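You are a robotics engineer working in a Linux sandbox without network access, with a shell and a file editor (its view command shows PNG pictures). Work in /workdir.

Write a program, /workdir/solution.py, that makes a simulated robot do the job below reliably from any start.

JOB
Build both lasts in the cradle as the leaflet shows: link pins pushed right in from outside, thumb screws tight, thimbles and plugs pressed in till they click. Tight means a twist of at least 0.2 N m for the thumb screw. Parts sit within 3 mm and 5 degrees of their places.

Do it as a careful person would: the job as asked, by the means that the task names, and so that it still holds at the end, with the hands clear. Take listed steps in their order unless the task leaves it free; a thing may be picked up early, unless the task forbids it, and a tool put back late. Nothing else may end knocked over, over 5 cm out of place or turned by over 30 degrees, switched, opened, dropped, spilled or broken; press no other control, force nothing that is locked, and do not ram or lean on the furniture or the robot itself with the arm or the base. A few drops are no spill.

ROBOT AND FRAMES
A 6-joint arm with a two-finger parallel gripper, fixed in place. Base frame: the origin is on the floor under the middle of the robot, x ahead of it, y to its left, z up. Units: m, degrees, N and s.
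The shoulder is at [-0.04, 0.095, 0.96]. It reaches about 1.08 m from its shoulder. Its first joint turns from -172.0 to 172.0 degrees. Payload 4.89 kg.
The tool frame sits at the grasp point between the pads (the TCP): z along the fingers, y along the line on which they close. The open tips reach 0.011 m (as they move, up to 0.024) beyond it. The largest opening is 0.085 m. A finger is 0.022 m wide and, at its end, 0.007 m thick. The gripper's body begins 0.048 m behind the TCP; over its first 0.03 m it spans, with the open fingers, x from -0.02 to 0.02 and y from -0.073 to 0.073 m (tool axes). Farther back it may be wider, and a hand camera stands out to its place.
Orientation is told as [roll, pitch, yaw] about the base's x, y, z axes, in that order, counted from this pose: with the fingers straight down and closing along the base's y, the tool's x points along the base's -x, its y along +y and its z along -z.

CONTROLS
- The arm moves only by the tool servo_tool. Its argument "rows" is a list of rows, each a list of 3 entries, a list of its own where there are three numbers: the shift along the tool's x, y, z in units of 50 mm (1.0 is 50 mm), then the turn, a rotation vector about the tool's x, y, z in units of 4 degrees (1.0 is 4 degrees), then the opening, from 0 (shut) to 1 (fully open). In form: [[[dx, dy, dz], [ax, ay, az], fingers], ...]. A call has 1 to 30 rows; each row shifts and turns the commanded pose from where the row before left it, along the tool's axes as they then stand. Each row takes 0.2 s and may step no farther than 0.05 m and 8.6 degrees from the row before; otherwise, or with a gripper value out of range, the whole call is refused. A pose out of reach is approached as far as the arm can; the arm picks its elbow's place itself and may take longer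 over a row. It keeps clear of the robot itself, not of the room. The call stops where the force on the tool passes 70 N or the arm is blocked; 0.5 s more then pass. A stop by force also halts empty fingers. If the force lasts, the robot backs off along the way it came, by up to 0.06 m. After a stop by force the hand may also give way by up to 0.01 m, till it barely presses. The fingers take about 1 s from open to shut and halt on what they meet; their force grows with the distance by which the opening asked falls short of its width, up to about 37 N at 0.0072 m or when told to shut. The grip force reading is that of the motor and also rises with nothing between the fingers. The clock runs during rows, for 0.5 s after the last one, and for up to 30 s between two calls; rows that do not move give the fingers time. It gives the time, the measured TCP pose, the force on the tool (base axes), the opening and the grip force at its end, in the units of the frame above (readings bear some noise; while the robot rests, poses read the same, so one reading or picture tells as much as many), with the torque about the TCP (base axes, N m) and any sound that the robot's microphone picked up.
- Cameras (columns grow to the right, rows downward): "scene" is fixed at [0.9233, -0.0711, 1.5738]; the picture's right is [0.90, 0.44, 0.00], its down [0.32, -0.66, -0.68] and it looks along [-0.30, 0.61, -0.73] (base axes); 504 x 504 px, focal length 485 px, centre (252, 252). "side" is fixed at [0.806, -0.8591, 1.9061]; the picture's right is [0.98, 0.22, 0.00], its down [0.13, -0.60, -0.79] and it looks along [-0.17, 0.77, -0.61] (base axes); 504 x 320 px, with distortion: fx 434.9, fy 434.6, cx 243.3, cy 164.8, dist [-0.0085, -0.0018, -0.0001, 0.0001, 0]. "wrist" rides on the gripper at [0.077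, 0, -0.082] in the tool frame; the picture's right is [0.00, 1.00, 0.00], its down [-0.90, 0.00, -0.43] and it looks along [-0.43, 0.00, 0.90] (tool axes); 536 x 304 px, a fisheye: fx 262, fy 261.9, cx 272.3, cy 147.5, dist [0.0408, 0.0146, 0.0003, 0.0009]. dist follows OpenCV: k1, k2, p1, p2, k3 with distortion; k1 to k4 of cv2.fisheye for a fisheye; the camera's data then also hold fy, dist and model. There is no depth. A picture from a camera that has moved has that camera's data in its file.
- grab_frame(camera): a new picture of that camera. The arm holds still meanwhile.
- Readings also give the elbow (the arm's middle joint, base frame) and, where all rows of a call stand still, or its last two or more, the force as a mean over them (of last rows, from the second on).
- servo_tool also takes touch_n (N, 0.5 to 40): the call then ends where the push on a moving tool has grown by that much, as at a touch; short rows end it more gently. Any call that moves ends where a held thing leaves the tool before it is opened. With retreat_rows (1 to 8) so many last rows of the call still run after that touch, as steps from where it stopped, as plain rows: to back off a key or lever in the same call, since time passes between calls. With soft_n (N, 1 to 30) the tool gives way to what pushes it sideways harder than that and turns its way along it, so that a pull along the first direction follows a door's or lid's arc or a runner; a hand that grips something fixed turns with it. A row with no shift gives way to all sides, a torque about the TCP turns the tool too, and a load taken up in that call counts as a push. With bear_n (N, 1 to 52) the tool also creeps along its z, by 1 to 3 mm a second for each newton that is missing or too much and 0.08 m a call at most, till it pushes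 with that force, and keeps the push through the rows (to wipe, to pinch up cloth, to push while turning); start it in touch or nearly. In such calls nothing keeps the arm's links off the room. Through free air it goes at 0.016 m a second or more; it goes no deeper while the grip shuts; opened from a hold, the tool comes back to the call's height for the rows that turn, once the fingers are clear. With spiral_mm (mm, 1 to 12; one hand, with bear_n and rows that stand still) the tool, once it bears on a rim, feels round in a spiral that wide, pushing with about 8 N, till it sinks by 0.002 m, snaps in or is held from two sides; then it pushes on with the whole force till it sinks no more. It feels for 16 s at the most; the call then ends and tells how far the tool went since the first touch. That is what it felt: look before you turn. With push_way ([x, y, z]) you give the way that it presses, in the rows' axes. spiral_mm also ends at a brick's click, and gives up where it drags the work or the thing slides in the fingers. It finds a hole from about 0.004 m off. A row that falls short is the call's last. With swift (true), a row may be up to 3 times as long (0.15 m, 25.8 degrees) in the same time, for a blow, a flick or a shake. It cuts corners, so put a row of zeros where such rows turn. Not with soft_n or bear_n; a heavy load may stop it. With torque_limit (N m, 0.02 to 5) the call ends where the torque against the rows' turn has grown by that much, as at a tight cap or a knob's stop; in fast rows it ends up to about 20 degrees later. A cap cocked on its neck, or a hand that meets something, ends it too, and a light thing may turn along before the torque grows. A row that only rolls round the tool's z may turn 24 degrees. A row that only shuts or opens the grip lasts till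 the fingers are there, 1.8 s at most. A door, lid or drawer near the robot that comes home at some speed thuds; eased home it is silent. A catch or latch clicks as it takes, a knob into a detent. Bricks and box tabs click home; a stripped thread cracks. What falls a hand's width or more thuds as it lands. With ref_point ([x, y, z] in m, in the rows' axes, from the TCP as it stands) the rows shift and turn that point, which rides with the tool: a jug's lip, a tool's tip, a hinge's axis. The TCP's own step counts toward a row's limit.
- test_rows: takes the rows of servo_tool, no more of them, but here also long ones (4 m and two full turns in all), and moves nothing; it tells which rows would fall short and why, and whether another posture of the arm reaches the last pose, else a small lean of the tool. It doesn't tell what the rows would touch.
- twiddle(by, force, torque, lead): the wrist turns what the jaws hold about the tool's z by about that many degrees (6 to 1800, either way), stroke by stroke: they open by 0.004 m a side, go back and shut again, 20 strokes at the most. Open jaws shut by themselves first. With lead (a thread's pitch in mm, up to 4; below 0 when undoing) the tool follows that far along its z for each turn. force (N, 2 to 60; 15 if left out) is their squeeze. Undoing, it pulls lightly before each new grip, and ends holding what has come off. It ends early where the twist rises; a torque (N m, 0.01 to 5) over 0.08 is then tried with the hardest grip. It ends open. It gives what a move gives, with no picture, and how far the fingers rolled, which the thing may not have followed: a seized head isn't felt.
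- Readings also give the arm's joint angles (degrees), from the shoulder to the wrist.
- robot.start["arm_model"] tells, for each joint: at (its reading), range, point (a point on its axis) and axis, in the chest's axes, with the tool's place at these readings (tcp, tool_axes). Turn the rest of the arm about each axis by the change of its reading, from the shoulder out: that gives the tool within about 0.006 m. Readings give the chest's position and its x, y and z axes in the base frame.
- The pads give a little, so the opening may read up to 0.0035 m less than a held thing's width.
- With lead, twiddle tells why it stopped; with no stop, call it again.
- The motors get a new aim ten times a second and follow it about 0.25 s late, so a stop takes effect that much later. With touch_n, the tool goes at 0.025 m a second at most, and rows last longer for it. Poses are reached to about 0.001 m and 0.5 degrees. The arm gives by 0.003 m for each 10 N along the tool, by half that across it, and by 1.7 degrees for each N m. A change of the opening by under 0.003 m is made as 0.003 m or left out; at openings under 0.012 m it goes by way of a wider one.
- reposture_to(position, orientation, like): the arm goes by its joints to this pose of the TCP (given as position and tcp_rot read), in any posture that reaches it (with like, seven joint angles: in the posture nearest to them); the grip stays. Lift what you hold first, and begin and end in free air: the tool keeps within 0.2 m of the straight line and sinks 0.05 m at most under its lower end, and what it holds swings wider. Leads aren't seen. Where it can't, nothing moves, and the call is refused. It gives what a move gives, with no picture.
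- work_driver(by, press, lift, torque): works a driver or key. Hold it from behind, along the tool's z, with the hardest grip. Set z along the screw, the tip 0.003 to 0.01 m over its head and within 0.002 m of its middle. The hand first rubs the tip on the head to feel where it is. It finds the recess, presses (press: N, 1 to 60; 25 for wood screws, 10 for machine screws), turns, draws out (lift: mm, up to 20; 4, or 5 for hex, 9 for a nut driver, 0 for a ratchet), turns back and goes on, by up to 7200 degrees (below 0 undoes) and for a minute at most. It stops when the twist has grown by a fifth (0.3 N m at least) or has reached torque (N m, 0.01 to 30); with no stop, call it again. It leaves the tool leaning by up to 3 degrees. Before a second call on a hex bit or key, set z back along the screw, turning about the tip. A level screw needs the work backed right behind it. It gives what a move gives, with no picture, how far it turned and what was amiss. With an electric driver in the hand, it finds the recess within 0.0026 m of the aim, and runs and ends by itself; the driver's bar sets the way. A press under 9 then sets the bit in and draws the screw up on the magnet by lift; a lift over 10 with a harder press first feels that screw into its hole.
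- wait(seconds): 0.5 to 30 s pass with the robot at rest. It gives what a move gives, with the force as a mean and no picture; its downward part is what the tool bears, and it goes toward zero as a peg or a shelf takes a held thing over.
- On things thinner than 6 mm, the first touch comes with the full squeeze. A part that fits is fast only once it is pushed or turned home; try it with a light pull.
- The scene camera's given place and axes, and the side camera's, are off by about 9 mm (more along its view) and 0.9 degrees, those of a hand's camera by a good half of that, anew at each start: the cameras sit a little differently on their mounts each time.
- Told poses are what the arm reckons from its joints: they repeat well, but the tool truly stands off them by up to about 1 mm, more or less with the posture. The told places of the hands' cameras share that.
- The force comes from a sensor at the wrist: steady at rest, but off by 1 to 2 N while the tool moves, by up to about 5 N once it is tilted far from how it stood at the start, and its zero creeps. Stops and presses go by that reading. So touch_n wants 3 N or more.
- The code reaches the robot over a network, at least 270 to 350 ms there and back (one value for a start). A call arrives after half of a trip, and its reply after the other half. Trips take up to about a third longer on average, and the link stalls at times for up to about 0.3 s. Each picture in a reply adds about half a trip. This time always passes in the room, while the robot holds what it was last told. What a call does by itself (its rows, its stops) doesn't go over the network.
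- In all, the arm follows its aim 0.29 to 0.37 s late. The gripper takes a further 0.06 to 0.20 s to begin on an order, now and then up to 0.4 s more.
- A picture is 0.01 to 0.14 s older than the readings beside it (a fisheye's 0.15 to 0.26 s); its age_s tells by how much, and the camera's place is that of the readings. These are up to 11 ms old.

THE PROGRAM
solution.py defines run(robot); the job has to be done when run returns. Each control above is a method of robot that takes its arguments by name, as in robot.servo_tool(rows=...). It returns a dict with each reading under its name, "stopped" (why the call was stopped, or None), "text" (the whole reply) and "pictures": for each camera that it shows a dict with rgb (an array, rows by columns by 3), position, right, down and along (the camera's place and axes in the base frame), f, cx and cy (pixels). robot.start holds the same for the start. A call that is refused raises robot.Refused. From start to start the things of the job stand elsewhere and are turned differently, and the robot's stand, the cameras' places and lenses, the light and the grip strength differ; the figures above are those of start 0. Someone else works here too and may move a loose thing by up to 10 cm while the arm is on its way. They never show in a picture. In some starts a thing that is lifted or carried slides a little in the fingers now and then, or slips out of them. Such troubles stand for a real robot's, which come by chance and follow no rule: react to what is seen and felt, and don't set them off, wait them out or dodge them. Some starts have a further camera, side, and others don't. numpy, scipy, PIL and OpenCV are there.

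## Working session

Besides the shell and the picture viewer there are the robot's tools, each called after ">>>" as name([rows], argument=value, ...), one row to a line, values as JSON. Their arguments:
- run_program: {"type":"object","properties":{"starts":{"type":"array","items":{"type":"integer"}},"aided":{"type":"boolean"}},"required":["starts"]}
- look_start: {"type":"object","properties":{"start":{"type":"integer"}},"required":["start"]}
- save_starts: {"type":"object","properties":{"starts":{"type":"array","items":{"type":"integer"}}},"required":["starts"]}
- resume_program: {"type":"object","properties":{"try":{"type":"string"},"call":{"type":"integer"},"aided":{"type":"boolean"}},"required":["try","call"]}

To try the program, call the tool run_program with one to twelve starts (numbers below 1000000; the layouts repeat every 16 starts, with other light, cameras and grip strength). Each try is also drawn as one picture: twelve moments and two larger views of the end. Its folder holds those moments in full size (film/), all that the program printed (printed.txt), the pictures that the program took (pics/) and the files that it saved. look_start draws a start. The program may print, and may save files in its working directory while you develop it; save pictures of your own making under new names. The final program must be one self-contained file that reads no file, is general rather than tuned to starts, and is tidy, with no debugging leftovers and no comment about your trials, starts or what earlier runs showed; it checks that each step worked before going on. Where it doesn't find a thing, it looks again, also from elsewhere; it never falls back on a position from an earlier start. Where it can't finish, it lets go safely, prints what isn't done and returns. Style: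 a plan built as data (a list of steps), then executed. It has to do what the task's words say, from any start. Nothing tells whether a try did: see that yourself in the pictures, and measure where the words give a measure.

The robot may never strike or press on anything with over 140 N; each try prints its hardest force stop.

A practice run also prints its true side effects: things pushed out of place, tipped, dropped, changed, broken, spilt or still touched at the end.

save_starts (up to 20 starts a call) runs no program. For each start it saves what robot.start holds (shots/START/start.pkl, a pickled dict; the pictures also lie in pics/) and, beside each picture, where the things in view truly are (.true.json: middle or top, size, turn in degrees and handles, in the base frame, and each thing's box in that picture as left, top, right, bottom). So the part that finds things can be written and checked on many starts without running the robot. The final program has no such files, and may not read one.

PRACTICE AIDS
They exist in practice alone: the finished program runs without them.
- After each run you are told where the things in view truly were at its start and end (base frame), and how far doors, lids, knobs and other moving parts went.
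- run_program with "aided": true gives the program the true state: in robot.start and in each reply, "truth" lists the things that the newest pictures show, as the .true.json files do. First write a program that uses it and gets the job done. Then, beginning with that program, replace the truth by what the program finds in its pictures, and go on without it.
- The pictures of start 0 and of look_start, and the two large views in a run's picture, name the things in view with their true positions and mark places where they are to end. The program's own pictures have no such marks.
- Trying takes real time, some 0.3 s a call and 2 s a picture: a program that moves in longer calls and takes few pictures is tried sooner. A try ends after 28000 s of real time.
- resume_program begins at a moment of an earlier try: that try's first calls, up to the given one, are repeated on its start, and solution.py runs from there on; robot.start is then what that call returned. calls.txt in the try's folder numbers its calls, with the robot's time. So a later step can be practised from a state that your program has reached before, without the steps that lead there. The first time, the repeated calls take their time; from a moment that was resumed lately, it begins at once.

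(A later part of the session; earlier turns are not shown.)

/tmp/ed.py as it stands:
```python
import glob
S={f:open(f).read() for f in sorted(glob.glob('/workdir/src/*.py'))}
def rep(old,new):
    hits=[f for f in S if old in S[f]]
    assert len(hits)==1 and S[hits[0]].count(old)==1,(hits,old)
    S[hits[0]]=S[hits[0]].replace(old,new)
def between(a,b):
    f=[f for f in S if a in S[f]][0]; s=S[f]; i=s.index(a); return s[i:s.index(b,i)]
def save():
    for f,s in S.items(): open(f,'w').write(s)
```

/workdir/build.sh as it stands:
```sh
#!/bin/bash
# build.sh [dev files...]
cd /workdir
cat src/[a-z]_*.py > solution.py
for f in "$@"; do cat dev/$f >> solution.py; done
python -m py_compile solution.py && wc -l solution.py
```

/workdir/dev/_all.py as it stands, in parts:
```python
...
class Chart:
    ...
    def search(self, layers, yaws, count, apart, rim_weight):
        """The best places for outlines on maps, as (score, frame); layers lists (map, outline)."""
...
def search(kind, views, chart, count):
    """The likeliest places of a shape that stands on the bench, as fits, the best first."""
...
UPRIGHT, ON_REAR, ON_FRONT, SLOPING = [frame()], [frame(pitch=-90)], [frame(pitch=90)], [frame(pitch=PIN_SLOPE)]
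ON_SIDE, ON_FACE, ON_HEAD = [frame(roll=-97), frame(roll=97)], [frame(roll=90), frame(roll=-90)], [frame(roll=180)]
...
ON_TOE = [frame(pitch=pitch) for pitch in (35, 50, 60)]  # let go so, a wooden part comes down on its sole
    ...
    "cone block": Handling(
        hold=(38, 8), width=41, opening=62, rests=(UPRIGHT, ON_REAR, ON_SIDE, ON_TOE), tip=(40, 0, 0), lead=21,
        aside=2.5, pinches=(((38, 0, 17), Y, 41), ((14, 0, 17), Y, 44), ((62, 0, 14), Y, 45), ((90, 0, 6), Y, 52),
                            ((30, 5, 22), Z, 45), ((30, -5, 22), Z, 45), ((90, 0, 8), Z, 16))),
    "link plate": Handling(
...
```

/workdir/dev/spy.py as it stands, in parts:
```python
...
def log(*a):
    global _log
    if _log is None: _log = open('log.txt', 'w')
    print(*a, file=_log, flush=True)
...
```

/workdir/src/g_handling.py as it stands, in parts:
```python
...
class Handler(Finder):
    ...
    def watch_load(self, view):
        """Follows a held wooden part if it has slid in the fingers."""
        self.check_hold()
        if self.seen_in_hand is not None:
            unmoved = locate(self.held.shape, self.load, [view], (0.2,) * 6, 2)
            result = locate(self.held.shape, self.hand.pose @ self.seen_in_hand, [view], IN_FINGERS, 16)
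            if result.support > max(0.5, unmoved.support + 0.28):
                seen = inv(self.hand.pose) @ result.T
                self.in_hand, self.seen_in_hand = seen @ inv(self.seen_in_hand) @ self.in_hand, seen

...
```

```bash
cd /workdir; cat > /tmp/e2.py <<'EOF'
exec(open('/tmp/ed.py').read())
rep('''        hold=(38, 8), width=41, opening=62, rests=(UPRIGHT, ON_REAR, ON_SIDE, ON_TOE), tip=(40, 0, 0), lead=21,
        aside=2.5, pinches=(((38, 0, 17), Y, 41), ((14, 0, 17), Y, 44), ((62, 0, 14), Y, 45), ((90, 0, 6), Y, 52),
                            ((30, 5, 22), Z, 45), ((30, -5, 22), Z, 45), ((90, 0, 8), Z, 16))),''',
'''        hold=(38, 8), width=41, opening=62, rests=(UPRIGHT, ON_REAR, ON_SIDE, ON_TOE), tip=(40, 0, 0), lead=21,
        aside=2.5, pinches=(((38, 0, 17), Y, 41), ((14, 0, 17), Y, 44), ((62, 0, 14), Y, 45),
                            ((30, 5, 22), Z, 45), ((30, -5, 22), Z, 45))),''')
save()
EOF
python /tmp/e2.py; ./build.sh; awk 'length>120' src/*.py; awk '/== STEP 5 /,/== STEP 6 /' runs/037_start73/log.txt | cut -c1-230 | head -48
```

```text
1915 solution.py
== STEP 5 [76] set in the right heel part
   [77] 193s servo 30  p=[627.2, 318.8, 891.0] r=[0.2, 0.1, -135.7] F=[-0.2, 0.1, 0.1] M=[0.02, -0.02, -0.01] o=72.0 g=0.0 
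   [78] 194s servo 1  p=[627.2, 318.8, 891.1] r=[0.2, 0.1, -135.7] F=[0.0, 0.1, 0.5] M=[0.02, 0.0, -0.01] o=72.0 g=0.0 mean force: [-0.3, 0.06, 0.15]
   [79] picture 26
  fit inspect heel part v=[-0.   0.4  0.   0.   0.   0. ] s=0.95 n=190 at [-118.3 -193.2  179.1] err [ 0.9 -0.8 -0.1] 0.2 tilt 0
  TAKE heel part at [-72, -194, 39] w=54 cost=-100 lean=0 err [ 0.9 -0.8 -0.1] 0.2 tilt 0
   [80] 200s servo 24 {'touch_n': 6} p=[627.4, 318.6, 791.2] r=[0.2, 0.1, -135.7] F=[-0.6, -0.5, -0.2] M=[0.06, -0.09, -0.01] o=72.0 g=0.1 mean force: [-0.44, -0.11, 0.06]
   [81] 202s servo 1  p=[627.5, 318.6, 791.5] r=[0.2, 0.1, -135.7] F=[-0.3, 0.0, 0.0] M=[0.02, -0.05, -0.03] o=53.6 g=30.8 mean force: [-0.44, -0.11, 0.21]
   [82] picture 27
  HELD heel part [82] truth-belief in tool [ 0.2  0.2 -0.1] tilt 0
  fit take heel part v=[ 0.1 -0.4  0.   0.   0.  -0. ] s=0.56 n=94 at [-118.4 -192.8  179.1] err [ 0.3 -0.5 -0.1] 0.2 tilt 0
  fit take heel part v=[ 0.2 -0.2 -0.3 -0.1  0.1 -0.8] s=0.60 n=93 at [-118.5 -191.8  178.3] err [ 0.5 -0.7 -0.4] -0.6 tilt 0
   [83] 210s servo 30  p=[530.5, 387.8, 877.5] r=[0.2, 0.1, 21.8] F=[-0.2, -0.6, -2.8] M=[0.07, -0.03, 0.01] o=53.6 g=30.6 
   [84] 213s servo 9  p=[516.5, 397.8, 851.7] r=[0.3, 0.3, 45.3] F=[-0.5, -0.2, -2.4] M=[0.02, -0.04, 0.01] o=51.5 g=30.6 mean force: [-0.2, 0.06, -2.49]
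   [85] picture 28
  HELD heel part [85] truth-belief in tool [-0.9  1.5  5.1] tilt 3 SLID
  fit watch_load heel part v=[ 0.1 -0.2  0.  -0.1 -0.   0. ] s=0.53 n=83 at [-30.9 -59.8   0.1] err [-0.8 -1.7  5.1] 0.2 tilt 3
  fit watch_load heel part v=[ 0.3  0.3 -4.2 -2.7 -1.3 -2.2] s=0.79 n=121 at [-29.7 -64.2  -3. ] err [-0.3 -1.4  0.5] -2.8 tilt 3
   [86] 216s servo 8 {'touch_n': 5} p=[516.2, 398.1, 822.7] r=[0.3, 0.3, 45.3] F=[-0.1, -0.3, -2.0] M=[0.03, 0.01, 0.01] o=51.5 g=30.7 mean force: [-0.22, 0.11, -2.2]
   [87] 218s servo 3  p=[517.3, 399.8, 823.3] r=[0.3, 0.4, 45.3] F=[-1.1, -0.6, -2.2] M=[-0.02, 0.02, 0.02] o=51.5 g=30.8 mean force: [-0.77, -0.6, -2.26]
   [88] 220s servo 3  p=[519.6, 399.7, 823.4] r=[0.3, 0.3, 45.3] F=[-0.6, -0.4, -2.5] M=[-0.04, 0.01, 0.01] o=51.5 g=30.8 mean force: [-0.77, -0.58, -2.51]
   [89] 221s servo 3  p=[518.2, 399.6, 823.8] r=[0.3, 0.3, 45.3] F=[-0.2, -0.3, -2.8] M=[0.02, -0.02, 0.01] o=51.5 g=30.3 mean force: [-0.23, -0.03, -2.47]
  lined [-0.2  0.4  0.3  0.1  0.2  0.1]
   [90] 225s servo 20 {'touch_n': 5} p=[518.4, 399.5, 806.7] r=[0.3, 0.3, 45.3] F=[-0.4, 0.0, -2.2] M=[0.01, -0.04, 0.0] o=51.5 g=30.0 stopped in row 13: the force on the tool changed by as much as was asked; the commanded pose no
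   [91] picture 29
  HELD heel part [91] truth-belief in tool [-1.2  1.6  5.1] tilt 3 SLID
  fit put_in heel part v=[1.2 0.2 0.  0.  0.  0.3] s=0.41 n=64 at [-27.1 -59.6   0.3] err [ 0.  -1.5 -2.1] 0.4 tilt 3
   [92] 227s servo 3 {'bear_n': 7, 'push_way': [-0.01, -0.01, 1.0]} p=[518.5, 399.5, 806.5] r=[0.4, 0.1, 45.3] F=[0.5, -0.6, 4.1] M=[0.08, 0.0, 0.0] o=51.5 g=30.4 mean force: [-0.79, -0.98, 4.14]
   [93] 244s servo 3 {'bear_n': 7, 'push_way': [-0.0, -0.01, 1.0], 'spiral_mm': 4} p=[520.6, 400.1, 805.9] r=[2.2, 0.2, 42.4] F=[-6.5, -1.1, 6.8] M=[0.2, 0.15, 0.17] o=51.5 g=30.6 mean force: [-0.01, -0.94, 4.51] / the tool went s
   [94] 246s servo 8  p=[522.5, 399.7, 820.6] r=[1.5, 0.5, 42.6] F=[-2.1, -1.3, -3.4] M=[-0.11, 0.15, 0.08] o=51.5 g=30.0 mean force: [-2.29, -1.04, -3.46]
   [95] 248s servo 4  p=[522.6, 399.7, 820.7] r=[1.5, 0.5, 42.6] F=[-2.5, -1.3, -3.4] M=[-0.11, 0.09, 0.08] o=51.5 g=30.2 mean force: [-2.45, -1.23, -3.33]
   [96] 250s servo 3  p=[518.7, 399.7, 823.2] r=[0.4, 0.1, 44.9] F=[0.3, -0.2, -2.9] M=[0.04, 0.07, 0.0] o=51.5 g=30.8 mean force: [0.2, -0.13, -2.84]
  lined [ 0.4  0.2 -0.3  0.2 -0.  -0.3]
   [97] 253s servo 20 {'touch_n': 5} p=[518.5, 399.5, 806.4] r=[0.4, 0.1, 44.9] F=[-0.4, 0.1, -2.1] M=[-0.02, -0.03, 0.0] o=51.5 g=30.6 stopped in row 15: the force on the tool changed by as much as was asked; the commanded pose n
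   [98] picture 30
  HELD heel part [98] truth-belief in tool [-1.8  1.   4.8] tilt 2 SLID
  fit put_in heel part v=[ 1.4  0.2  0.   0.   0.  -0. ] s=0.45 n=70 at [-26.9 -59.8  -0. ] err [-0.5 -0.8 -2.1] 1.1 tilt 2
   [99] 256s servo 3 {'bear_n': 7, 'push_way': [-0.0, -0.01, 1.0]} p=[518.9, 399.4, 806.2] r=[0.7, -0.1, 45.0] F=[-1.8, -1.9, 6.3] M=[0.14, 0.08, 0.06] o=51.5 g=30.6 mean force: [-1.27, -1.64, 4.53]
   [100] 273s servo 3 {'bear_n': 7, 'push_way': [0.0, -0.01, 1.0], 'spiral_mm': 6} p=[521.1, 400.2, 805.5] r=[2.6, 0.0, 41.8] F=[-17.7, 6.0, 6.2] M=[0.38, 0.36, 0.25] o=51.5 g=30.2 mean force: [-1.07, -0.77, 4.55] / the tool went 
   [101] 275s servo 8  p=[523.6, 399.3, 820.7] r=[2.6, 0.1, 41.7] F=[-9.4, 5.2, -1.5] M=[0.32, 0.34, 0.28] o=51.5 g=30.5 mean force: [-9.2, 5.34, -1.5]
   [102] 277s servo 4  p=[523.7, 399.3, 820.9] r=[2.5, 0.1, 41.7] F=[-9.1, 5.4, -0.9] M=[0.26, 0.37, 0.28] o=51.5 g=30.8 mean force: [-9.16, 5.2, -1.22]
TROUBLE [102] the heel part does not go in
   [103] 282s servo 21  p=[688.1, 336.9, 821.7] r=[-1.0, -0.1, 44.6] F=[-0.5, 0.3, -2.6] M=[-0.06, -0.05, 0.0] o=51.5 g=30.2 mean force: [-0.26, 0.25, -2.61]
   [104] 284s servo 4  p=[688.1, 336.9, 821.7] r=[-1.0, -0.1, 44.6] F=[-0.8, 0.4, -2.5] M=[-0.08, -0.09, 0.01] o=51.5 g=30.0 mean force: [-0.46, 0.3, -2.61]
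TROUBLE [104] the arm did not get to where it was sent (None)
   [105] 286s servo 7  p=[685.1, 339.3, 817.4] r=[0.5, 0.0, 45.1] F=[0.2, -0.2, -2.0] M=[0.01, 0.06, -0.01] o=51.5 g=30.3 mean force: [0.22, -0.1, -2.1]
   [106] 290s servo 23 {'touch_n': 4} p=[684.0, 339.4, 798.5] r=[0.5, 0.0, 45.1] F=[0.1, -0.1, -2.1] M=[0.03, 0.05, 0.03] o=51.5 g=30.4 stopped in row 16: the force on the tool changed by as much as was asked; the commanded pose n
  letgo heel part [-0.6  0.5  7.1  0.3 -0.1 -0.1] at [0, -220, 39]
```

```bash
cd /workdir/dev; (timeout 500 python t62.py > /tmp/a.txt 2>&1 &); timeout 500 python t71.py 5 24 > /tmp/b.txt 2>&1; sleep 5; cut -c1-200 /tmp/a.txt; tail -14 /tmp/b.txt | cut -c1-200; grep -n "detour\|way_out" t71.py | cut -c1-200
```

```text
0 [-832, -25] {} [('set in the left heel part', [-180, 166, 39], -169, 'detour to 0 lean 0 w55 skew 0 span 0.549 low 29'), ('set on the left cone block', [181, 300, 14], -28, 'detour to 0 lean 45 w41 
1 [-732, -75] {} []
2 [-782, 75] {} [('set on the left cone block', [174, 330, 14], -92, 0.804)]
3 [-782, -25] {} [('set on the right cone block', [199, -304, 14], -84, 0.774)]
4 [-782, -75] {} []
5 [-782, -75] {} []
6 [-682, -125] {} []
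7 [-782, -25] {} [('set in the left heel part', [-158, 183, 39], -164, 'detour to 0 lean 0 w55 skew 0 span 0.529 low 29')]
8 [-782, 25] {} []
9 [-732, 25] {} [('set in the right forepart', [70, -200, 20], -92, 0.699)]
10 [-782, 25] {} []
11 [-832, -25] {} [('set on the left cone block', [186, 314, 14], 27, 'detour to 0 lean 30 w41 skew 0 span 0.808 low 5')]
12 [-732, -25] {} [('set in the left forepart', [-190, 69, 20], -93, 0.406)]
13 [-782, 75] {} []
14 [-732, -125] {} []
15 [-782, -75] {} []
(('imble', 'down', 'd'), 2)
(('imble', 'side', 'd'), 2)
(('imble', 'up', 'D'), 2)
(('k pin', 'head', 'd'), 2)
(('k pin', 'side', 'D'), 2)
(('plate', 'edge', 'D'), 1)
(('plate', 'end', 'd'), 1)
(('plate', 'face', 'd'), 2)
(('plug', 'down', 'd'), 2)
(('plug', 'side', 'd'), 2)
(('plug', 'up', 'D'), 2)
(('screw', 'down', 'd'), 2)
(('screw', 'side', 'D'), 2)
27:    m='D' if well_placed(kind,U) and direct_move(kind,t.T,seat,room) else describe(t,detour(kind,t.T,seat,room,HANDLING[kind].rests))
```

```bash
cd /workdir; python - <<'EOF'
import glob,re
rows=[]
for f in sorted(glob.glob('runs/0[23]*/log.txt')):
    L=open(f).read().splitlines()
    for i,l in enumerate(L[:-2]):
        if 'HELD' in l and 'fit watch_load' in L[i+1] and 'fit watch_load' in L[i+2]:
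            s=[float(re.search(r' s=([\d.]+)',x)[1]) for x in L[i+1:i+3]]
            v=[float(x) for x in re.search(r'v=\[(.*?)\]',L[i+2])[1].split()]
            rows.append((s[1]-s[0],s[0],s[1],'SLID' in l,f[5:16],l.split('[')[0].strip()[5:],re.search(r'tool (\[.*?\])',l)[1],v))
rows.sort(reverse=True); print(len(rows))
for r in rows[:26]: print('%.2f'%r[0],*r[1:])
print([r for r in rows[26:] if r[3]])
EOF
```

```text
176
0.69 0.19 0.88 True 034_start56 cone block [-0.6  0.1  7. ] [0.2, 0.3, -6.0, -2.3, -0.5, 0.0]
0.36 0.53 0.89 True 037_start71 cone block [-0.6 -0.7  4.5] [0.4, -0.4, -3.6, 0.7, -1.3, -0.1]
0.34 0.58 0.92 True 032_start43 heel part [-0.5 -0.4  2.8] [-0.6, 1.0, -2.3, -2.0, -1.4, 0.4]
0.26 0.53 0.79 True 037_start73 heel part [-0.9  1.5  5.1] [0.3, 0.3, -4.2, -2.7, -1.3, -2.2]
0.21 0.7 0.91 False 032_start45 cone block [ 0.3 -0.4 -0.5] [-1.0, 0.6, 1.5, -0.8, 0.7, 0.0]
0.20 0.71 0.91 False 032_start46 cone block [-0.5 -0.7  0.8] [-0.3, 0.5, 1.0, -0.6, 0.6, 0.1]
0.20 0.59 0.79 False 037_start73 heel part [ 0.6  0.3 -0.6] [-0.3, -1.0, 0.1, -0.1, 0.1, -3.2]
0.19 0.73 0.92 False 032_start41 cone block [-0.2 -0.1 -0.1] [-0.4, 0.4, 1.2, -0.7, 0.6, 0.1]
0.19 0.72 0.91 False 034_start47 cone block [ 0.4 -0.2  0.6] [-0.3, 0.2, 0.8, -0.2, 0.5, -0.0]
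0.19 0.71 0.9 True 037_start75 heel part [0.2 0.2 2.5] [-0.2, 1.8, -1.7, -2.2, -0.3, 2.6]
0.19 0.7 0.89 False 032_start33 cone block [ 0.1 -0.2 -0.1] [-0.1, 0.0, 0.6, 0.0, 0.3, -0.1]
0.19 0.62 0.81 False 034_start51 heel part [1.4 0.3 0.4] [-0.8, 1.4, -0.8, -0.2, -0.9, 3.4]
0.17 0.75 0.92 False 032_start39 cone block [0.3 0.2 0.8] [-0.4, 0.6, 0.6, -0.7, 0.4, 0.1]
0.15 0.74 0.89 False 034_start47 cone block [ 0.5 -0.5  0.8] [-0.4, -0.2, 0.4, -0.2, 0.4, -0.1]
0.15 0.72 0.87 False 032_start46 cone block [-1.1 -0.4  0.1] [-0.3, 0.3, 0.3, -0.1, 0.4, 0.0]
0.14 0.77 0.91 False 032_start36 cone block [-0.  -0.9  0.2] [-0.3, 0.2, 0.1, -0.4, 0.1, -0.0]
0.14 0.74 0.88 False 032_start39 cone block [-0.2  0.1  0.6] [-0.3, -0.1, 0.4, 0.3, 0.3, -0.1]
0.12 0.79 0.91 False 034_start57 right forepart [-0.5  0.3  0.9] [-0.0, -0.2, 0.1, -0.2, 0.0, -0.1]
0.12 0.68 0.8 False 034_start51 cone block [ 1.2 -0.1  1.4] [-0.3, -0.1, -0.1, 0.1, 0.5, -0.1]
0.10 0.82 0.92 False 034_start49 cone block [-0.2 -0.2  0.1] [-0.4, 0.3, 0.6, -0.7, 0.4, 0.1]
0.10 0.7 0.8 False 032_start33 cone block [ 0.2 -0.4 -0.3] [-0.2, 0.0, 0.2, -0.1, 0.2, 0.0]
0.10 0.79 0.89 False 032_start36 cone block [ 0.1 -0.9  0.3] [-0.4, 0.2, 0.3, -0.7, 0.1, 0.0]
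0.09 0.84 0.93 False 032_start45 right forepart [ 0.2 -0.   0.1] [-0.1, -0.1, -0.1, -0.1, 0.2, -0.0]
0.09 0.83 0.92 False 034_start52 cone block [-0.8 -0.5  0.2] [-0.2, -0.2, 0.4, 0.2, 0.3, -0.1]
0.09 0.81 0.9 False 034_start53 cone block [-0.4  0.1  0.5] [-0.1, 0.2, 0.4, 0.1, 0.1, -0.0]
0.08 0.83 0.91 False 032_start43 cone block [ 0.1 -2.3 -0.5] [-0.1, -0.1, 0.4, 0.1, 0.1, -0.0]
[]
```

```bash
cd /workdir; sed -i 's/unmoved.support + 0.28/unmoved.support + 0.24/' src/g_handling.py; ./build.sh; awk 'length>120' solution.py; python -m pyflakes solution.py 2>&1 | head; grep -nE "open\(|pickle|truth|log\(" solution.py | head; cp solution.py dev/clean_040.py; rm -rf dev/src_040; cp -r src dev/src_040
```

```text
1915 solution.py
python3.13: No module named pyflakes
483:        drop = np.linalg.norm(cv2.filter2D(np.log(np.abs(rgb) + 12), -1, SLOPE), axis=-1)
701:    edges, tint = contours(np.log(np.abs(view.rgb) + 12), 0.06), np.zeros(view.hidden.shape)
```

>>> run_program(starts=[77,78,79,80,81,82,83,84,85,86,87,88], aided=false)

```text
start 77: the program ran to its end; ended at 1358 s after 435 calls; force stops 0; side effects: none; picture: runs/040_start77/film.png
truly, at the start (base frame, m): left forepart middle [0.49, 0.691, 0.768], turned 45.0 degrees; heel part middle [0.358, 0.579, 0.787], turned 43.0 degrees; cone block middle [0.428, 0.796, 0.763], turned 57.0 degrees; link plate middle [0.262, 0.661, 0.772], turned 40.0 degrees; link pin middle [0.194, 0.73, 0.774], turned -50.0 degrees; link pin middle [0.224, 0.695, 0.774], turned -50.0 degrees; right forepart middle [0.798, 0.395, 0.768], turned 50.0 degrees; heel part middle [0.502, 0.351, 0.787], turned -49.0 degrees; cone block middle [0.898, 0.284, 0.763], turned 22.0 degrees; link plate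 middle [0.791, 0.084, 0.772], turned 32.0 degrees; link pin middle [0.734, 0.163, 0.774], turned -58.0 degrees; link pin middle [0.758, 0.124, 0.774], turned -58.0 degrees; thumb screw middle [0.258, 0.781, 0.774], turned -50.0 degrees; steel thimble middle [0.288, 0.745, 0.764], turned -50.0 degrees; size plug middle [0.318, 0.711, 0.763], turned -50.0 degrees; thumb screw middle [0.805, 0.204, 0.774], turned -58.0 degrees
truly, at the end (base frame, m): left forepart middle [0.598, 0.575, 0.776], turned 46.0 degrees; heel part middle [0.511, 0.489, 0.795], turned 45.0 degrees; cone block middle [0.555, 0.532, 0.82], turned 46.0 degrees; link plate middle [0.544, 0.522, 0.792], turned 46.0 degrees; link pin middle [0.549, 0.543, 0.783], turned -133.0 degrees; link pin middle [0.525, 0.517, 0.783], turned -136.0 degrees; right forepart middle [0.681, 0.492, 0.776], turned 45.0 degrees; heel part middle [0.595, 0.404, 0.795], turned 45.0 degrees; cone block middle [0.639, 0.447, 0.82], turned 46.0 degrees; link plate middle [0.629, 0.438, 0.792], turned 45.0 degrees; link pin middle [0.623, 0.418, 0.783], turned 46.0 degrees; link pin middle [0.65, 0.443, 0.783], turned 44.0 degrees; thumb screw middle [0.577, 0.555, 0.82], turned -74.0 degrees; steel thimble middle [0.501, 0.479, 0.831], turned -46.0 degrees; size plug middle [0.621, 0.595, 0.788], turned -44.0 degrees; thumb screw middle [0.662, 0.471, 0.82], turned -68.0 degrees
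Both lasts are built.

start 78: the program ran to its end; ended at 1498 s after 505 calls; force stops 0; side effects: none; picture: runs/040_start78/film.png
truly, at the start (base frame, m): left forepart middle [0.344, 0.815, 0.768], turned 50.0 degrees; heel part middle [0.196, 0.654, 0.787], turned 49.0 degrees; cone block middle [0.225, 0.886, 0.763], turned 19.0 degrees; link plate middle [0.079, 0.755, 0.772], turned 40.0 degrees; link pin middle [0.011, 0.824, 0.774], turned -50.0 degrees; link pin middle [0.041, 0.789, 0.774], turned -50.0 degrees; right forepart middle [0.628, 0.505, 0.768], turned 39.0 degrees; heel part middle [0.316, 0.439, 0.787], turned 137.0 degrees; cone block middle [0.71, 0.434, 0.763], turned 46.0 degrees; link plate middle [0.622, 0.221, 0.772], turned 38.0 degrees; link pin middle [0.557, 0.294, 0.774], turned -52.0 degrees; link pin middle [0.585, 0.257, 0.774], turned -52.0 degrees; thumb screw middle [0.076, 0.875, 0.774], turned -50.0 degrees; steel thimble middle [0.106, 0.839, 0.764], turned -50.0 degrees; size plug middle [0.135, 0.805, 0.763], turned -50.0 degrees; thumb screw middle [0.624, 0.342, 0.774], turned -52.0 degrees
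truly, at the end (base frame, m): left forepart middle [0.421, 0.682, 0.776], turned 46.0 degrees; heel part middle [0.333, 0.595, 0.795], turned 45.0 degrees; cone block middle [0.378, 0.638, 0.82], turned 47.0 degrees; link plate middle [0.368, 0.629, 0.792], turned 45.0 degrees; link pin middle [0.372, 0.649, 0.783], turned -133.0 degrees; link pin middle [0.348, 0.623, 0.783], turned -137.0 degrees; right forepart middle [0.504, 0.599, 0.776], turned 46.0 degrees; heel part middle [0.418, 0.51, 0.795], turned 45.0 degrees; cone block middle [0.462, 0.553, 0.82], turned 46.0 degrees; link plate middle [0.452, 0.544, 0.792], turned 46.0 degrees; link pin middle [0.446, 0.524, 0.783], turned 46.0 degrees; link pin middle [0.474, 0.549, 0.783], turned 45.0 degrees; thumb screw middle [0.4, 0.661, 0.82], turned -73.0 degrees; steel thimble middle [0.324, 0.585, 0.831], turned 86.0 degrees; size plug middle [0.443, 0.702, 0.788], turned -44.0 degrees; thumb screw middle [0.485, 0.577, 0.82], turned -72.0 degrees
Trouble: the arm did not get to where it was sent (stopped in row 8: the held thing left the tool; the commanded pose is now the measured one)
Trouble: the arm did not get to where it was sent (stopped in row 21: the held thing left the tool; the commanded pose is now the measured one)
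Both lasts are built.

start 79: the program ran to its end; ended at 1433 s after 450 calls; force stops 0; side effects: none; picture: runs/040_start79/film.png
truly, at the start (base frame, m): left forepart middle [0.405, 0.825, 0.768], turned 39.0 degrees; heel part middle [0.321, 0.524, 0.787], turned -61.0 degrees; cone block middle [0.292, 0.87, 0.763], turned 51.0 degrees; link plate middle [0.182, 0.72, 0.772], turned 52.0 degrees; link pin middle [0.102, 0.774, 0.774], turned -38.0 degrees; link pin middle [0.138, 0.746, 0.774], turned -38.0 degrees; right forepart middle [0.668, 0.463, 0.768], turned 43.0 degrees; heel part middle [0.452, 0.4, 0.787], turned -30.0 degrees; cone block middle [0.802, 0.397, 0.763], turned 9.0 degrees; link plate middle [0.71, 0.197, 0.772], turned 54.0 degrees; link pin middle [0.627, 0.248, 0.774], turned -36.0 degrees; link pin middle [0.665, 0.221, 0.774], turned -36.0 degrees; thumb screw middle [0.155, 0.837, 0.774], turned -38.0 degrees; steel thimble middle [0.192, 0.808, 0.764], turned -38.0 degrees; size plug middle [0.227, 0.78, 0.763], turned -38.0 degrees; thumb screw middle [0.677, 0.313, 0.774], turned -36.0 degrees
truly, at the end (base frame, m): left forepart middle [0.491, 0.681, 0.776], turned 45.0 degrees; heel part middle [0.404, 0.594, 0.795], turned 45.0 degrees; cone block middle [0.448, 0.637, 0.82], turned 46.0 degrees; link plate middle [0.437, 0.628, 0.792], turned 46.0 degrees; link pin middle [0.442, 0.649, 0.783], turned -133.0 degrees; link pin middle [0.418, 0.623, 0.783], turned -136.0 degrees; right forepart middle [0.575, 0.599, 0.776], turned 45.0 degrees; heel part middle [0.489, 0.511, 0.795], turned 44.0 degrees; cone block middle [0.533, 0.554, 0.82], turned 46.0 degrees; link plate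 middle [0.522, 0.544, 0.792], turned 46.0 degrees; link pin middle [0.517, 0.524, 0.783], turned 45.0 degrees; link pin middle [0.544, 0.549, 0.783], turned 44.0 degrees; thumb screw middle [0.47, 0.661, 0.82], turned -67.0 degrees; steel thimble middle [0.395, 0.585, 0.831], turned -46.0 degrees; size plug middle [0.514, 0.701, 0.788], turned -45.0 degrees; thumb screw middle [0.555, 0.577, 0.82], turned -68.0 degrees
Trouble: the right forepart is not where it was
Both lasts are built.

start 80: the program ran to its end; ended at 1551 s after 517 calls; force stops 0; side effects: none; picture: runs/040_start80/film.png
truly, at the start (base frame, m): left forepart middle [0.4, 0.735, 0.768], turned 54.0 degrees; heel part middle [0.326, 0.596, 0.787], turned -124.0 degrees; cone block middle [0.487, 0.946, 0.763], turned 17.0 degrees; link plate middle [0.229, 0.708, 0.772], turned 46.0 degrees; link pin middle [0.155, 0.77, 0.774], turned -44.0 degrees; link pin middle [0.188, 0.738, 0.774], turned -44.0 degrees; right forepart middle [0.72, 0.463, 0.768], turned 48.0 degrees; heel part middle [0.393, 0.495, 0.787], turned -26.0 degrees; cone block middle [0.913, 0.476, 0.763], turned 29.0 degrees; link plate middle [0.807, 0.213, 0.772], turned 55.0 degrees; link pin middle [0.724, 0.263, 0.774], turned -35.0 degrees; link pin middle [0.761, 0.237, 0.774], turned -35.0 degrees; thumb screw middle [0.214, 0.827, 0.774], turned -44.0 degrees; steel thimble middle [0.247, 0.795, 0.764], turned -44.0 degrees; size plug middle [0.28, 0.763, 0.763], turned -44.0 degrees; thumb screw middle [0.774, 0.329, 0.774], turned -35.0 degrees
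truly, at the end (base frame, m): left forepart middle [0.562, 0.682, 0.776], turned 46.0 degrees; heel part middle [0.475, 0.595, 0.795], turned 45.0 degrees; cone block middle [0.519, 0.638, 0.82], turned 46.0 degrees; link plate middle [0.508, 0.629, 0.792], turned 46.0 degrees; link pin middle [0.513, 0.65, 0.783], turned -133.0 degrees; link pin middle [0.489, 0.624, 0.783], turned -137.0 degrees; right forepart middle [0.646, 0.599, 0.776], turned 46.0 degrees; heel part middle [0.559, 0.511, 0.795], turned 44.0 degrees; cone block middle [0.604, 0.554, 0.82], turned 47.0 degrees; link plate middle [0.594, 0.544, 0.792], turned 45.0 degrees; link pin middle [0.587, 0.525, 0.783], turned 46.0 degrees; link pin middle [0.615, 0.549, 0.783], turned 44.0 degrees; thumb screw middle [0.541, 0.662, 0.82], turned -76.0 degrees; steel thimble middle [0.465, 0.586, 0.831], turned -45.0 degrees; size plug middle [0.585, 0.702, 0.788], turned -44.0 degrees; thumb screw middle [0.626, 0.577, 0.82], turned -73.0 degrees
Trouble: the arm did not get to where it was sent (stopped in row 21: the held thing left the tool; the commanded pose is now the measured one)
Trouble: the arm did not get to where it was sent (stopped in row 5: the held thing left the tool; the commanded pose is now the measured one)
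Both lasts are built.

start 81: the program ran to its end; ended at 1408 s after 455 calls; force stops 0; side effects: none; picture: runs/040_start81/film.png
truly, at the start (base frame, m): left forepart middle [0.365, 0.751, 0.768], turned 54.0 degrees; heel part middle [0.228, 0.633, 0.787], turned 48.0 degrees; cone block middle [0.265, 0.864, 0.763], turned 69.0 degrees; link plate middle [0.14, 0.673, 0.772], turned 43.0 degrees; link pin middle [0.068, 0.738, 0.774], turned -47.0 degrees; link pin middle [0.1, 0.705, 0.774], turned -47.0 degrees; right forepart middle [0.65, 0.451, 0.768], turned 53.0 degrees; heel part middle [0.533, 0.324, 0.787], turned 30.0 degrees; cone block middle [0.79, 0.401, 0.763], turned 55.0 degrees; link plate middle [0.718, 0.164, 0.772], turned 56.0 degrees; link pin middle [0.634, 0.212, 0.774], turned -34.0 degrees; link pin middle [0.672, 0.186, 0.774], turned -34.0 degrees; thumb screw middle [0.13, 0.793, 0.774], turned -47.0 degrees; steel thimble middle [0.162, 0.759, 0.764], turned -47.0 degrees; size plug middle [0.193, 0.726, 0.763], turned -47.0 degrees; thumb screw middle [0.682, 0.279, 0.774], turned -34.0 degrees
truly, at the end (base frame, m): left forepart middle [0.456, 0.646, 0.776], turned 44.0 degrees; heel part middle [0.369, 0.56, 0.795], turned 45.0 degrees; cone block middle [0.412, 0.603, 0.82], turned 46.0 degrees; link plate middle [0.401, 0.594, 0.792], turned 45.0 degrees; link pin middle [0.407, 0.615, 0.783], turned -134.0 degrees; link pin middle [0.382, 0.588, 0.783], turned -135.0 degrees; right forepart middle [0.539, 0.563, 0.776], turned 45.0 degrees; heel part middle [0.453, 0.475, 0.795], turned 45.0 degrees; cone block middle [0.496, 0.518, 0.82], turned 46.0 degrees; link plate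 middle [0.486, 0.509, 0.792], turned 45.0 degrees; link pin middle [0.481, 0.489, 0.783], turned 46.0 degrees; link pin middle [0.508, 0.513, 0.783], turned 44.0 degrees; thumb screw middle [0.435, 0.627, 0.82], turned -67.0 degrees; steel thimble middle [0.359, 0.551, 0.831], turned -44.0 degrees; size plug middle [0.479, 0.666, 0.788], turned -47.0 degrees; thumb screw middle [0.519, 0.541, 0.82], turned -66.0 degrees
Trouble: the fingers did not close on the cone block
Both lasts are built.

start 82: the program ran to its end; ended at 1445 s after 458 calls; force stops 0; side effects: none; picture: runs/040_start82/film.png
truly, at the start (base frame, m): left forepart middle [0.521, 0.71, 0.768], turned 58.0 degrees; heel part middle [0.39, 0.597, 0.787], turned 43.0 degrees; cone block middle [0.495, 0.856, 0.763], turned 45.0 degrees; link plate middle [0.257, 0.643, 0.772], turned 43.0 degrees; link pin middle [0.186, 0.709, 0.774], turned -47.0 degrees; link pin middle [0.217, 0.675, 0.774], turned -47.0 degrees; right forepart middle [0.77, 0.374, 0.768], turned 38.0 degrees; heel part middle [0.395, 0.443, 0.787], turned 157.0 degrees; cone block middle [0.918, 0.336, 0.763], turned 56.0 degrees; link plate middle [0.822, 0.115, 0.772], turned 43.0 degrees; link pin middle [0.751, 0.181, 0.774], turned -47.0 degrees; link pin middle [0.782, 0.147, 0.774], turned -47.0 degrees; thumb screw middle [0.248, 0.763, 0.774], turned -47.0 degrees; steel thimble middle [0.28, 0.728, 0.764], turned -47.0 degrees; size plug middle [0.311, 0.695, 0.763], turned -47.0 degrees; thumb screw middle [0.813, 0.235, 0.774], turned -47.0 degrees
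truly, at the end (base frame, m): left forepart middle [0.597, 0.575, 0.776], turned 46.0 degrees; heel part middle [0.51, 0.489, 0.795], turned 45.0 degrees; cone block middle [0.554, 0.532, 0.82], turned 46.0 degrees; link plate middle [0.544, 0.523, 0.792], turned 45.0 degrees; link pin middle [0.548, 0.543, 0.783], turned -133.0 degrees; link pin middle [0.524, 0.517, 0.783], turned -136.0 degrees; right forepart middle [0.682, 0.492, 0.776], turned 46.0 degrees; heel part middle [0.596, 0.405, 0.795], turned 45.0 degrees; cone block middle [0.64, 0.447, 0.82], turned 46.0 degrees; link plate middle [0.63, 0.438, 0.792], turned 45.0 degrees; link pin middle [0.624, 0.418, 0.783], turned 46.0 degrees; link pin middle [0.651, 0.443, 0.783], turned 44.0 degrees; thumb screw middle [0.576, 0.555, 0.82], turned -77.0 degrees; steel thimble middle [0.501, 0.479, 0.831], turned -46.0 degrees; size plug middle [0.62, 0.596, 0.788], turned -44.0 degrees; thumb screw middle [0.662, 0.471, 0.82], turned -68.0 degrees
Trouble: the right forepart is not where it was
Both lasts are built.

start 83: the program ran to its end; ended at 1361 s after 438 calls; force stops 0; side effects: none; picture: runs/040_start83/film.png
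truly, at the start (base frame, m): left forepart middle [0.444, 0.772, 0.768], turned 51.0 degrees; heel part middle [0.368, 0.636, 0.787], turned 33.0 degrees; cone block middle [0.371, 0.842, 0.763], turned 52.0 degrees; link plate middle [0.216, 0.718, 0.772], turned 41.0 degrees; link pin middle [0.147, 0.786, 0.774], turned -49.0 degrees; link pin middle [0.177, 0.751, 0.774], turned -49.0 degrees; right forepart middle [0.719, 0.439, 0.768], turned 46.0 degrees; heel part middle [0.591, 0.336, 0.787], turned 154.0 degrees; cone block middle [0.891, 0.496, 0.763], turned 32.0 degrees; link plate middle [0.759, 0.174, 0.772], turned 65.0 degrees; link pin middle [0.668, 0.208, 0.774], turned -25.0 degrees; link pin middle [0.71, 0.189, 0.774], turned -25.0 degrees; thumb screw middle [0.21, 0.838, 0.774], turned -49.0 degrees; steel thimble middle [0.241, 0.803, 0.764], turned -49.0 degrees; size plug middle [0.271, 0.769, 0.763], turned -49.0 degrees; thumb screw middle [0.705, 0.282, 0.774], turned -25.0 degrees
truly, at the end (base frame, m): left forepart middle [0.527, 0.646, 0.776], turned 46.0 degrees; heel part middle [0.44, 0.56, 0.795], turned 45.0 degrees; cone block middle [0.483, 0.603, 0.82], turned 45.0 degrees; link plate middle [0.473, 0.593, 0.792], turned 44.0 degrees; right forepart middle [0.611, 0.564, 0.776], turned 46.0 degrees; heel part middle [0.524, 0.475, 0.795], turned 45.0 degrees; cone block middle [0.569, 0.519, 0.82], turned 46.0 degrees; link plate middle [0.559, 0.509, 0.792], turned 46.0 degrees; link pin middle [0.552, 0.489, 0.783], turned 46.0 degrees; link pin middle [0.58, 0.514, 0.783], turned 45.0 degrees; thumb screw middle [0.506, 0.626, 0.82], turned -67.0 degrees; steel thimble middle [0.43, 0.55, 0.831], turned -17.0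 degrees; size plug middle [0.549, 0.666, 0.788], turned -45.0 degrees; thumb screw middle [0.591, 0.542, 0.82], turned -67.0 degrees; steel thimble middle [0.515, 0.466, 0.831], turned -46.0 degrees; size plug middle [0.63, 0.587, 0.788], turned -45.0 degrees
Both lasts are built.

start 84: the program ran to its end; ended at 1373 s after 434 calls; force stops 0; side effects: none; picture: runs/040_start84/film.png
truly, at the start (base frame, m): left forepart middle [0.399, 0.784, 0.768], turned 43.0 degrees; heel part middle [0.293, 0.684, 0.787], turned 54.0 degrees; cone block middle [0.3, 0.888, 0.763], turned 49.0 degrees; link plate middle [0.189, 0.723, 0.772], turned 40.0 degrees; link pin middle [0.122, 0.792, 0.774], turned -50.0 degrees; link pin middle [0.151, 0.757, 0.774], turned -50.0 degrees; right forepart middle [0.677, 0.497, 0.768], turned 36.0 degrees; heel part middle [0.386, 0.435, 0.787], turned -51.0 degrees; cone block middle [0.822, 0.444, 0.763], turned 72.0 degrees; link plate middle [0.675, 0.204, 0.772], turned 25.0 degrees; link pin middle [0.628, 0.289, 0.774], turned -65.0 degrees; link pin middle [0.647, 0.247, 0.774], turned -65.0 degrees; thumb screw middle [0.187, 0.843, 0.774], turned -50.0 degrees; steel thimble middle [0.217, 0.807, 0.764], turned -50.0 degrees; size plug middle [0.246, 0.772, 0.763], turned -50.0 degrees; thumb screw middle [0.704, 0.32, 0.774], turned -65.0 degrees
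truly, at the end (base frame, m): left forepart middle [0.491, 0.681, 0.776], turned 45.0 degrees; heel part middle [0.404, 0.595, 0.795], turned 45.0 degrees; cone block middle [0.447, 0.638, 0.82], turned 46.0 degrees; link plate middle [0.437, 0.629, 0.792], turned 45.0 degrees; link pin middle [0.442, 0.649, 0.783], turned -133.0 degrees; link pin middle [0.418, 0.623, 0.783], turned -136.0 degrees; right forepart middle [0.574, 0.598, 0.776], turned 46.0 degrees; heel part middle [0.488, 0.511, 0.795], turned 45.0 degrees; cone block middle [0.532, 0.553, 0.82], turned 46.0 degrees; link plate middle [0.522, 0.544, 0.792], turned 45.0 degrees; link pin middle [0.516, 0.525, 0.783], turned 46.0 degrees; link pin middle [0.544, 0.548, 0.783], turned 44.0 degrees; thumb screw middle [0.47, 0.661, 0.82], turned -70.0 degrees; steel thimble middle [0.394, 0.585, 0.831], turned -46.0 degrees; size plug middle [0.514, 0.701, 0.788], turned -47.0 degrees; thumb screw middle [0.555, 0.577, 0.82], turned -67.0 degrees
Both lasts are built.

start 85: the program ran to its end; ended at 1422 s after 456 calls; force stops 0; side effects: none; picture: runs/040_start85/film.png
truly, at the start (base frame, m): left forepart middle [0.416, 0.821, 0.768], turned 41.0 degrees; heel part middle [0.267, 0.7, 0.787], turned 69.0 degrees; cone block middle [0.3, 0.886, 0.763], turned 19.0 degrees; link plate middle [0.139, 0.748, 0.772], turned 38.0 degrees; link pin middle [0.075, 0.82, 0.774], turned -52.0 degrees; link pin middle [0.103, 0.784, 0.774], turned -52.0 degrees; right forepart middle [0.704, 0.505, 0.768], turned 51.0 degrees; heel part middle [0.485, 0.371, 0.787], turned 150.0 degrees; cone block middle [0.795, 0.389, 0.763], turned 57.0 degrees; link plate middle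 [0.657, 0.251, 0.772], turned 51.0 degrees; link pin middle [0.578, 0.306, 0.774], turned -39.0 degrees; link pin middle [0.614, 0.277, 0.774], turned -39.0 degrees; thumb screw middle [0.142, 0.868, 0.774], turned -52.0 degrees; steel thimble middle [0.17, 0.831, 0.764], turned -52.0 degrees; size plug middle [0.198, 0.795, 0.763], turned -52.0 degrees; thumb screw middle [0.631, 0.368, 0.774], turned -39.0 degrees
truly, at the end (base frame, m): left forepart middle [0.492, 0.68, 0.776], turned 45.0 degrees; heel part middle [0.404, 0.594, 0.795], turned 45.0 degrees; cone block middle [0.448, 0.638, 0.82], turned 45.0 degrees; link plate middle [0.438, 0.628, 0.792], turned 45.0 degrees; link pin middle [0.442, 0.649, 0.783], turned -134.0 degrees; link pin middle [0.418, 0.622, 0.783], turned -136.0 degrees; right forepart middle [0.575, 0.598, 0.776], turned 45.0 degrees; heel part middle [0.49, 0.51, 0.795], turned 45.0 degrees; cone block middle [0.533, 0.553, 0.82], turned 45.0 degrees; link plate middle [0.523, 0.543, 0.792], turned 46.0 degrees; link pin middle [0.518, 0.524, 0.783], turned 46.0 degrees; link pin middle [0.544, 0.548, 0.783], turned 44.0 degrees; thumb screw middle [0.47, 0.661, 0.82], turned -69.0 degrees; steel thimble middle [0.395, 0.585, 0.831], turned -47.0 degrees; size plug middle [0.514, 0.7, 0.788], turned -46.0 degrees; thumb screw middle [0.556, 0.576, 0.82], turned -66.0 degrees
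Trouble: the fingers did not close on the cone block
Both lasts are built.

start 86: the program ran to its end; ended at 1414 s after 466 calls; force stops 0; side effects: none; picture: runs/040_start86/film.png
truly, at the start (base frame, m): left forepart middle [0.219, 0.702, 0.768], turned 36.0 degrees; heel part middle [0.139, 0.576, 0.787], turned 135.0 degrees; cone block middle [0.374, 0.846, 0.763], turned 52.0 degrees; link plate middle [0.087, 0.714, 0.772], turned 49.0 degrees; link pin middle [0.009, 0.771, 0.774], turned -40.0 degrees; link pin middle [0.044, 0.741, 0.774], turned -40.0 degrees; right forepart middle [0.601, 0.484, 0.768], turned 45.0 degrees; heel part middle [0.474, 0.325, 0.787], turned 42.0 degrees; cone block middle [0.667, 0.391, 0.763], turned 38.0 degrees; link plate middle [0.579, 0.182, 0.772], turned 37.0 degrees; link pin middle [0.515, 0.255, 0.774], turned -53.0 degrees; link pin middle [0.543, 0.218, 0.774], turned -53.0 degrees; thumb screw middle [0.064, 0.832, 0.774], turned -41.0 degrees; steel thimble middle [0.1, 0.801, 0.764], turned -41.0 degrees; size plug middle [0.134, 0.772, 0.763], turned -41.0 degrees; thumb screw middle [0.582, 0.302, 0.774], turned -53.0 degrees
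truly, at the end (base frame, m): left forepart middle [0.385, 0.647, 0.776], turned 45.0 degrees; heel part middle [0.298, 0.56, 0.795], turned 45.0 degrees; cone block middle [0.342, 0.603, 0.82], turned 46.0 degrees; link plate middle [0.331, 0.594, 0.792], turned 46.0 degrees; link pin middle [0.336, 0.615, 0.783], turned -134.0 degrees; link pin middle [0.312, 0.589, 0.783], turned -136.0 degrees; right forepart middle [0.468, 0.563, 0.776], turned 45.0 degrees; heel part middle [0.382, 0.475, 0.795], turned 45.0 degrees; cone block middle [0.426, 0.518, 0.82], turned 46.0 degrees; link plate middle [0.416, 0.509, 0.792], turned 45.0 degrees; link pin middle [0.41, 0.489, 0.783], turned 46.0 degrees; link pin middle [0.437, 0.513, 0.783], turned 43.0 degrees; thumb screw middle [0.364, 0.627, 0.82], turned -66.0 degrees; steel thimble middle [0.289, 0.551, 0.831], turned -44.0 degrees; size plug middle [0.408, 0.666, 0.788], turned -18.0 degrees; thumb screw middle [0.449, 0.542, 0.82], turned -70.0 degrees
Trouble: the arm did not get to where it was sent (stopped in row 12: the held thing left the tool; the commanded pose is now the measured one)
Both lasts are built.

start 87: the program ran to its end; ended at 1592 s after 522 calls; force stops 0; side effects: none; picture: runs/040_start87/film.png
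truly, at the start (base frame, m): left forepart middle [0.444, 0.755, 0.768], turned 38.0 degrees; heel part middle [0.294, 0.588, 0.787], turned -119.0 degrees; cone block middle [0.361, 0.854, 0.763], turned 31.0 degrees; link plate middle [0.236, 0.7, 0.772], turned 67.0 degrees; link pin middle [0.144, 0.732, 0.774], turned -23.0 degrees; link pin middle [0.187, 0.714, 0.774], turned -23.0 degrees; right forepart middle [0.744, 0.475, 0.768], turned 51.0 degrees; heel part middle [0.374, 0.416, 0.787], turned 120.0 degrees; cone block middle [0.848, 0.418, 0.763], turned 35.0 degrees; link plate middle [0.683, 0.228, 0.772], turned 53.0 degrees; link pin middle [0.602, 0.28, 0.774], turned -37.0 degrees; link pin middle [0.639, 0.252, 0.774], turned -37.0 degrees; thumb screw middle [0.179, 0.806, 0.774], turned -23.0 degrees; steel thimble middle [0.222, 0.788, 0.764], turned -23.0 degrees; size plug middle [0.264, 0.77, 0.763], turned -23.0 degrees; thumb screw middle [0.653, 0.344, 0.774], turned -37.0 degrees
truly, at the end (base frame, m): left forepart middle [0.527, 0.646, 0.776], turned 46.0 degrees; heel part middle [0.44, 0.56, 0.795], turned 45.0 degrees; cone block middle [0.484, 0.603, 0.82], turned 46.0 degrees; link plate middle [0.474, 0.594, 0.792], turned 45.0 degrees; link pin middle [0.478, 0.614, 0.783], turned -133.0 degrees; link pin middle [0.453, 0.588, 0.783], turned -136.0 degrees; right forepart middle [0.611, 0.564, 0.776], turned 45.0 degrees; heel part middle [0.524, 0.476, 0.795], turned 45.0 degrees; cone block middle [0.568, 0.519, 0.82], turned 46.0 degrees; link plate middle [0.558, 0.51, 0.792], turned 45.0 degrees; link pin middle [0.553, 0.49, 0.783], turned 46.0 degrees; link pin middle [0.58, 0.514, 0.783], turned 44.0 degrees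; thumb screw middle [0.506, 0.626, 0.82], turned -68.0 degrees; steel thimble middle [0.43, 0.55, 0.831], turned -44.0 degrees; size plug middle [0.549, 0.666, 0.788], turned -45.0 degrees; thumb screw middle [0.591, 0.543, 0.82], turned -139.0 degrees
Trouble: the arm did not get to where it was sent (stopped in row 9: the held thing left the tool; the commanded pose is now the measured one)
Trouble: the arm did not get to where it was sent (stopped in row 7: the held thing left the tool; the commanded pose is now the measured one)
Both lasts are built.

start 88: the program ran to its end; ended at 1356 s after 426 calls; force stops 0; side effects: none; picture: runs/040_start88/film.png
truly, at the start (base frame, m): left forepart middle [0.455, 0.703, 0.768], turned 47.0 degrees; heel part middle [0.364, 0.591, 0.787], turned 39.0 degrees; cone block middle [0.396, 0.839, 0.763], turned 18.0 degrees; link plate middle [0.284, 0.677, 0.772], turned 59.0 degrees; link pin middle [0.197, 0.721, 0.774], turned -31.0 degrees; link pin middle [0.237, 0.697, 0.774], turned -31.0 degrees; right forepart middle [0.734, 0.418, 0.768], turned 49.0 degrees; heel part middle [0.615, 0.275, 0.787], turned 73.0 degrees; cone block middle [0.882, 0.421, 0.763], turned 37.0 degrees; link plate middle [0.773, 0.143, 0.772], turned 41.0 degrees; link pin middle [0.705, 0.212, 0.774], turned -49.0 degrees; link pin middle [0.735, 0.177, 0.774], turned -49.0 degrees; thumb screw middle [0.242, 0.79, 0.774], turned -31.0 degrees; steel thimble middle [0.282, 0.766, 0.764], turned -31.0 degrees; size plug middle [0.321, 0.743, 0.763], turned -31.0 degrees; thumb screw middle [0.769, 0.263, 0.774], turned -49.0 degrees
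truly, at the end (base frame, m): left forepart middle [0.563, 0.61, 0.776], turned 45.0 degrees; heel part middle [0.475, 0.524, 0.795], turned 45.0 degrees; cone block middle [0.519, 0.567, 0.82], turned 46.0 degrees; link plate middle [0.509, 0.558, 0.792], turned 45.0 degrees; link pin middle [0.513, 0.579, 0.783], turned -133.0 degrees; link pin middle [0.489, 0.552, 0.783], turned -136.0 degrees; right forepart middle [0.645, 0.527, 0.776], turned 45.0 degrees; heel part middle [0.559, 0.44, 0.795], turned 45.0 degrees; cone block middle [0.603, 0.483, 0.82], turned 46.0 degrees; link plate middle [0.593, 0.473, 0.792], turned 45.0 degrees; link pin middle [0.587, 0.454, 0.783], turned 46.0 degrees; link pin middle [0.614, 0.478, 0.783], turned 44.0 degrees; thumb screw middle [0.541, 0.59, 0.82], turned -65.0 degrees; steel thimble middle [0.466, 0.514, 0.831], turned -45.0 degrees; size plug middle [0.585, 0.63, 0.788], turned -45.0 degrees; thumb screw middle [0.626, 0.506, 0.82], turned -65.0 degrees
Both lasts are built.
```

```bash
cd /workdir; ls runs/040_start77 runs/040_start77/film; ls runs/040_start77/pics | tail -6; python -c "
from PIL import Image
print(Image.open('runs/040_start77/film.png').size)"; grep -E "twiddle" runs/040_start87/calls.txt | head; head -c 600 runs/040_start87/printed.txt
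```

```text
runs/040_start77:
calls.txt
film
film.png
pics
printed.txt
solution.py

runs/040_start77/film:
00_0s.png
01_39s.png
02_91s.png
03_143s.png
04_207s.png
05_291s.png
06_425s.png
07_591s.png
08_839s.png
09_1011s.png
10_1186s.png
11_1358s.png
482_wrist.json
482_wrist.png
488_wrist.json
488_wrist.png
490_wrist.json
490_wrist.png
(1280, 1000)
282 785.6 s twiddle
284 831.7 s twiddle
286 871.9 s twiddle
340 1056.2 s twiddle
342 1102.0 s twiddle
344 1133.5 s twiddle
Trouble: the arm did not get to where it was sent (stopped in row 9: the held thing left the tool; the commanded pose is now the measured one)
Trouble: the arm did not get to where it was sent (stopped in row 7: the held thing left the tool; the commanded pose is now the measured one)
Both lasts are built.
```

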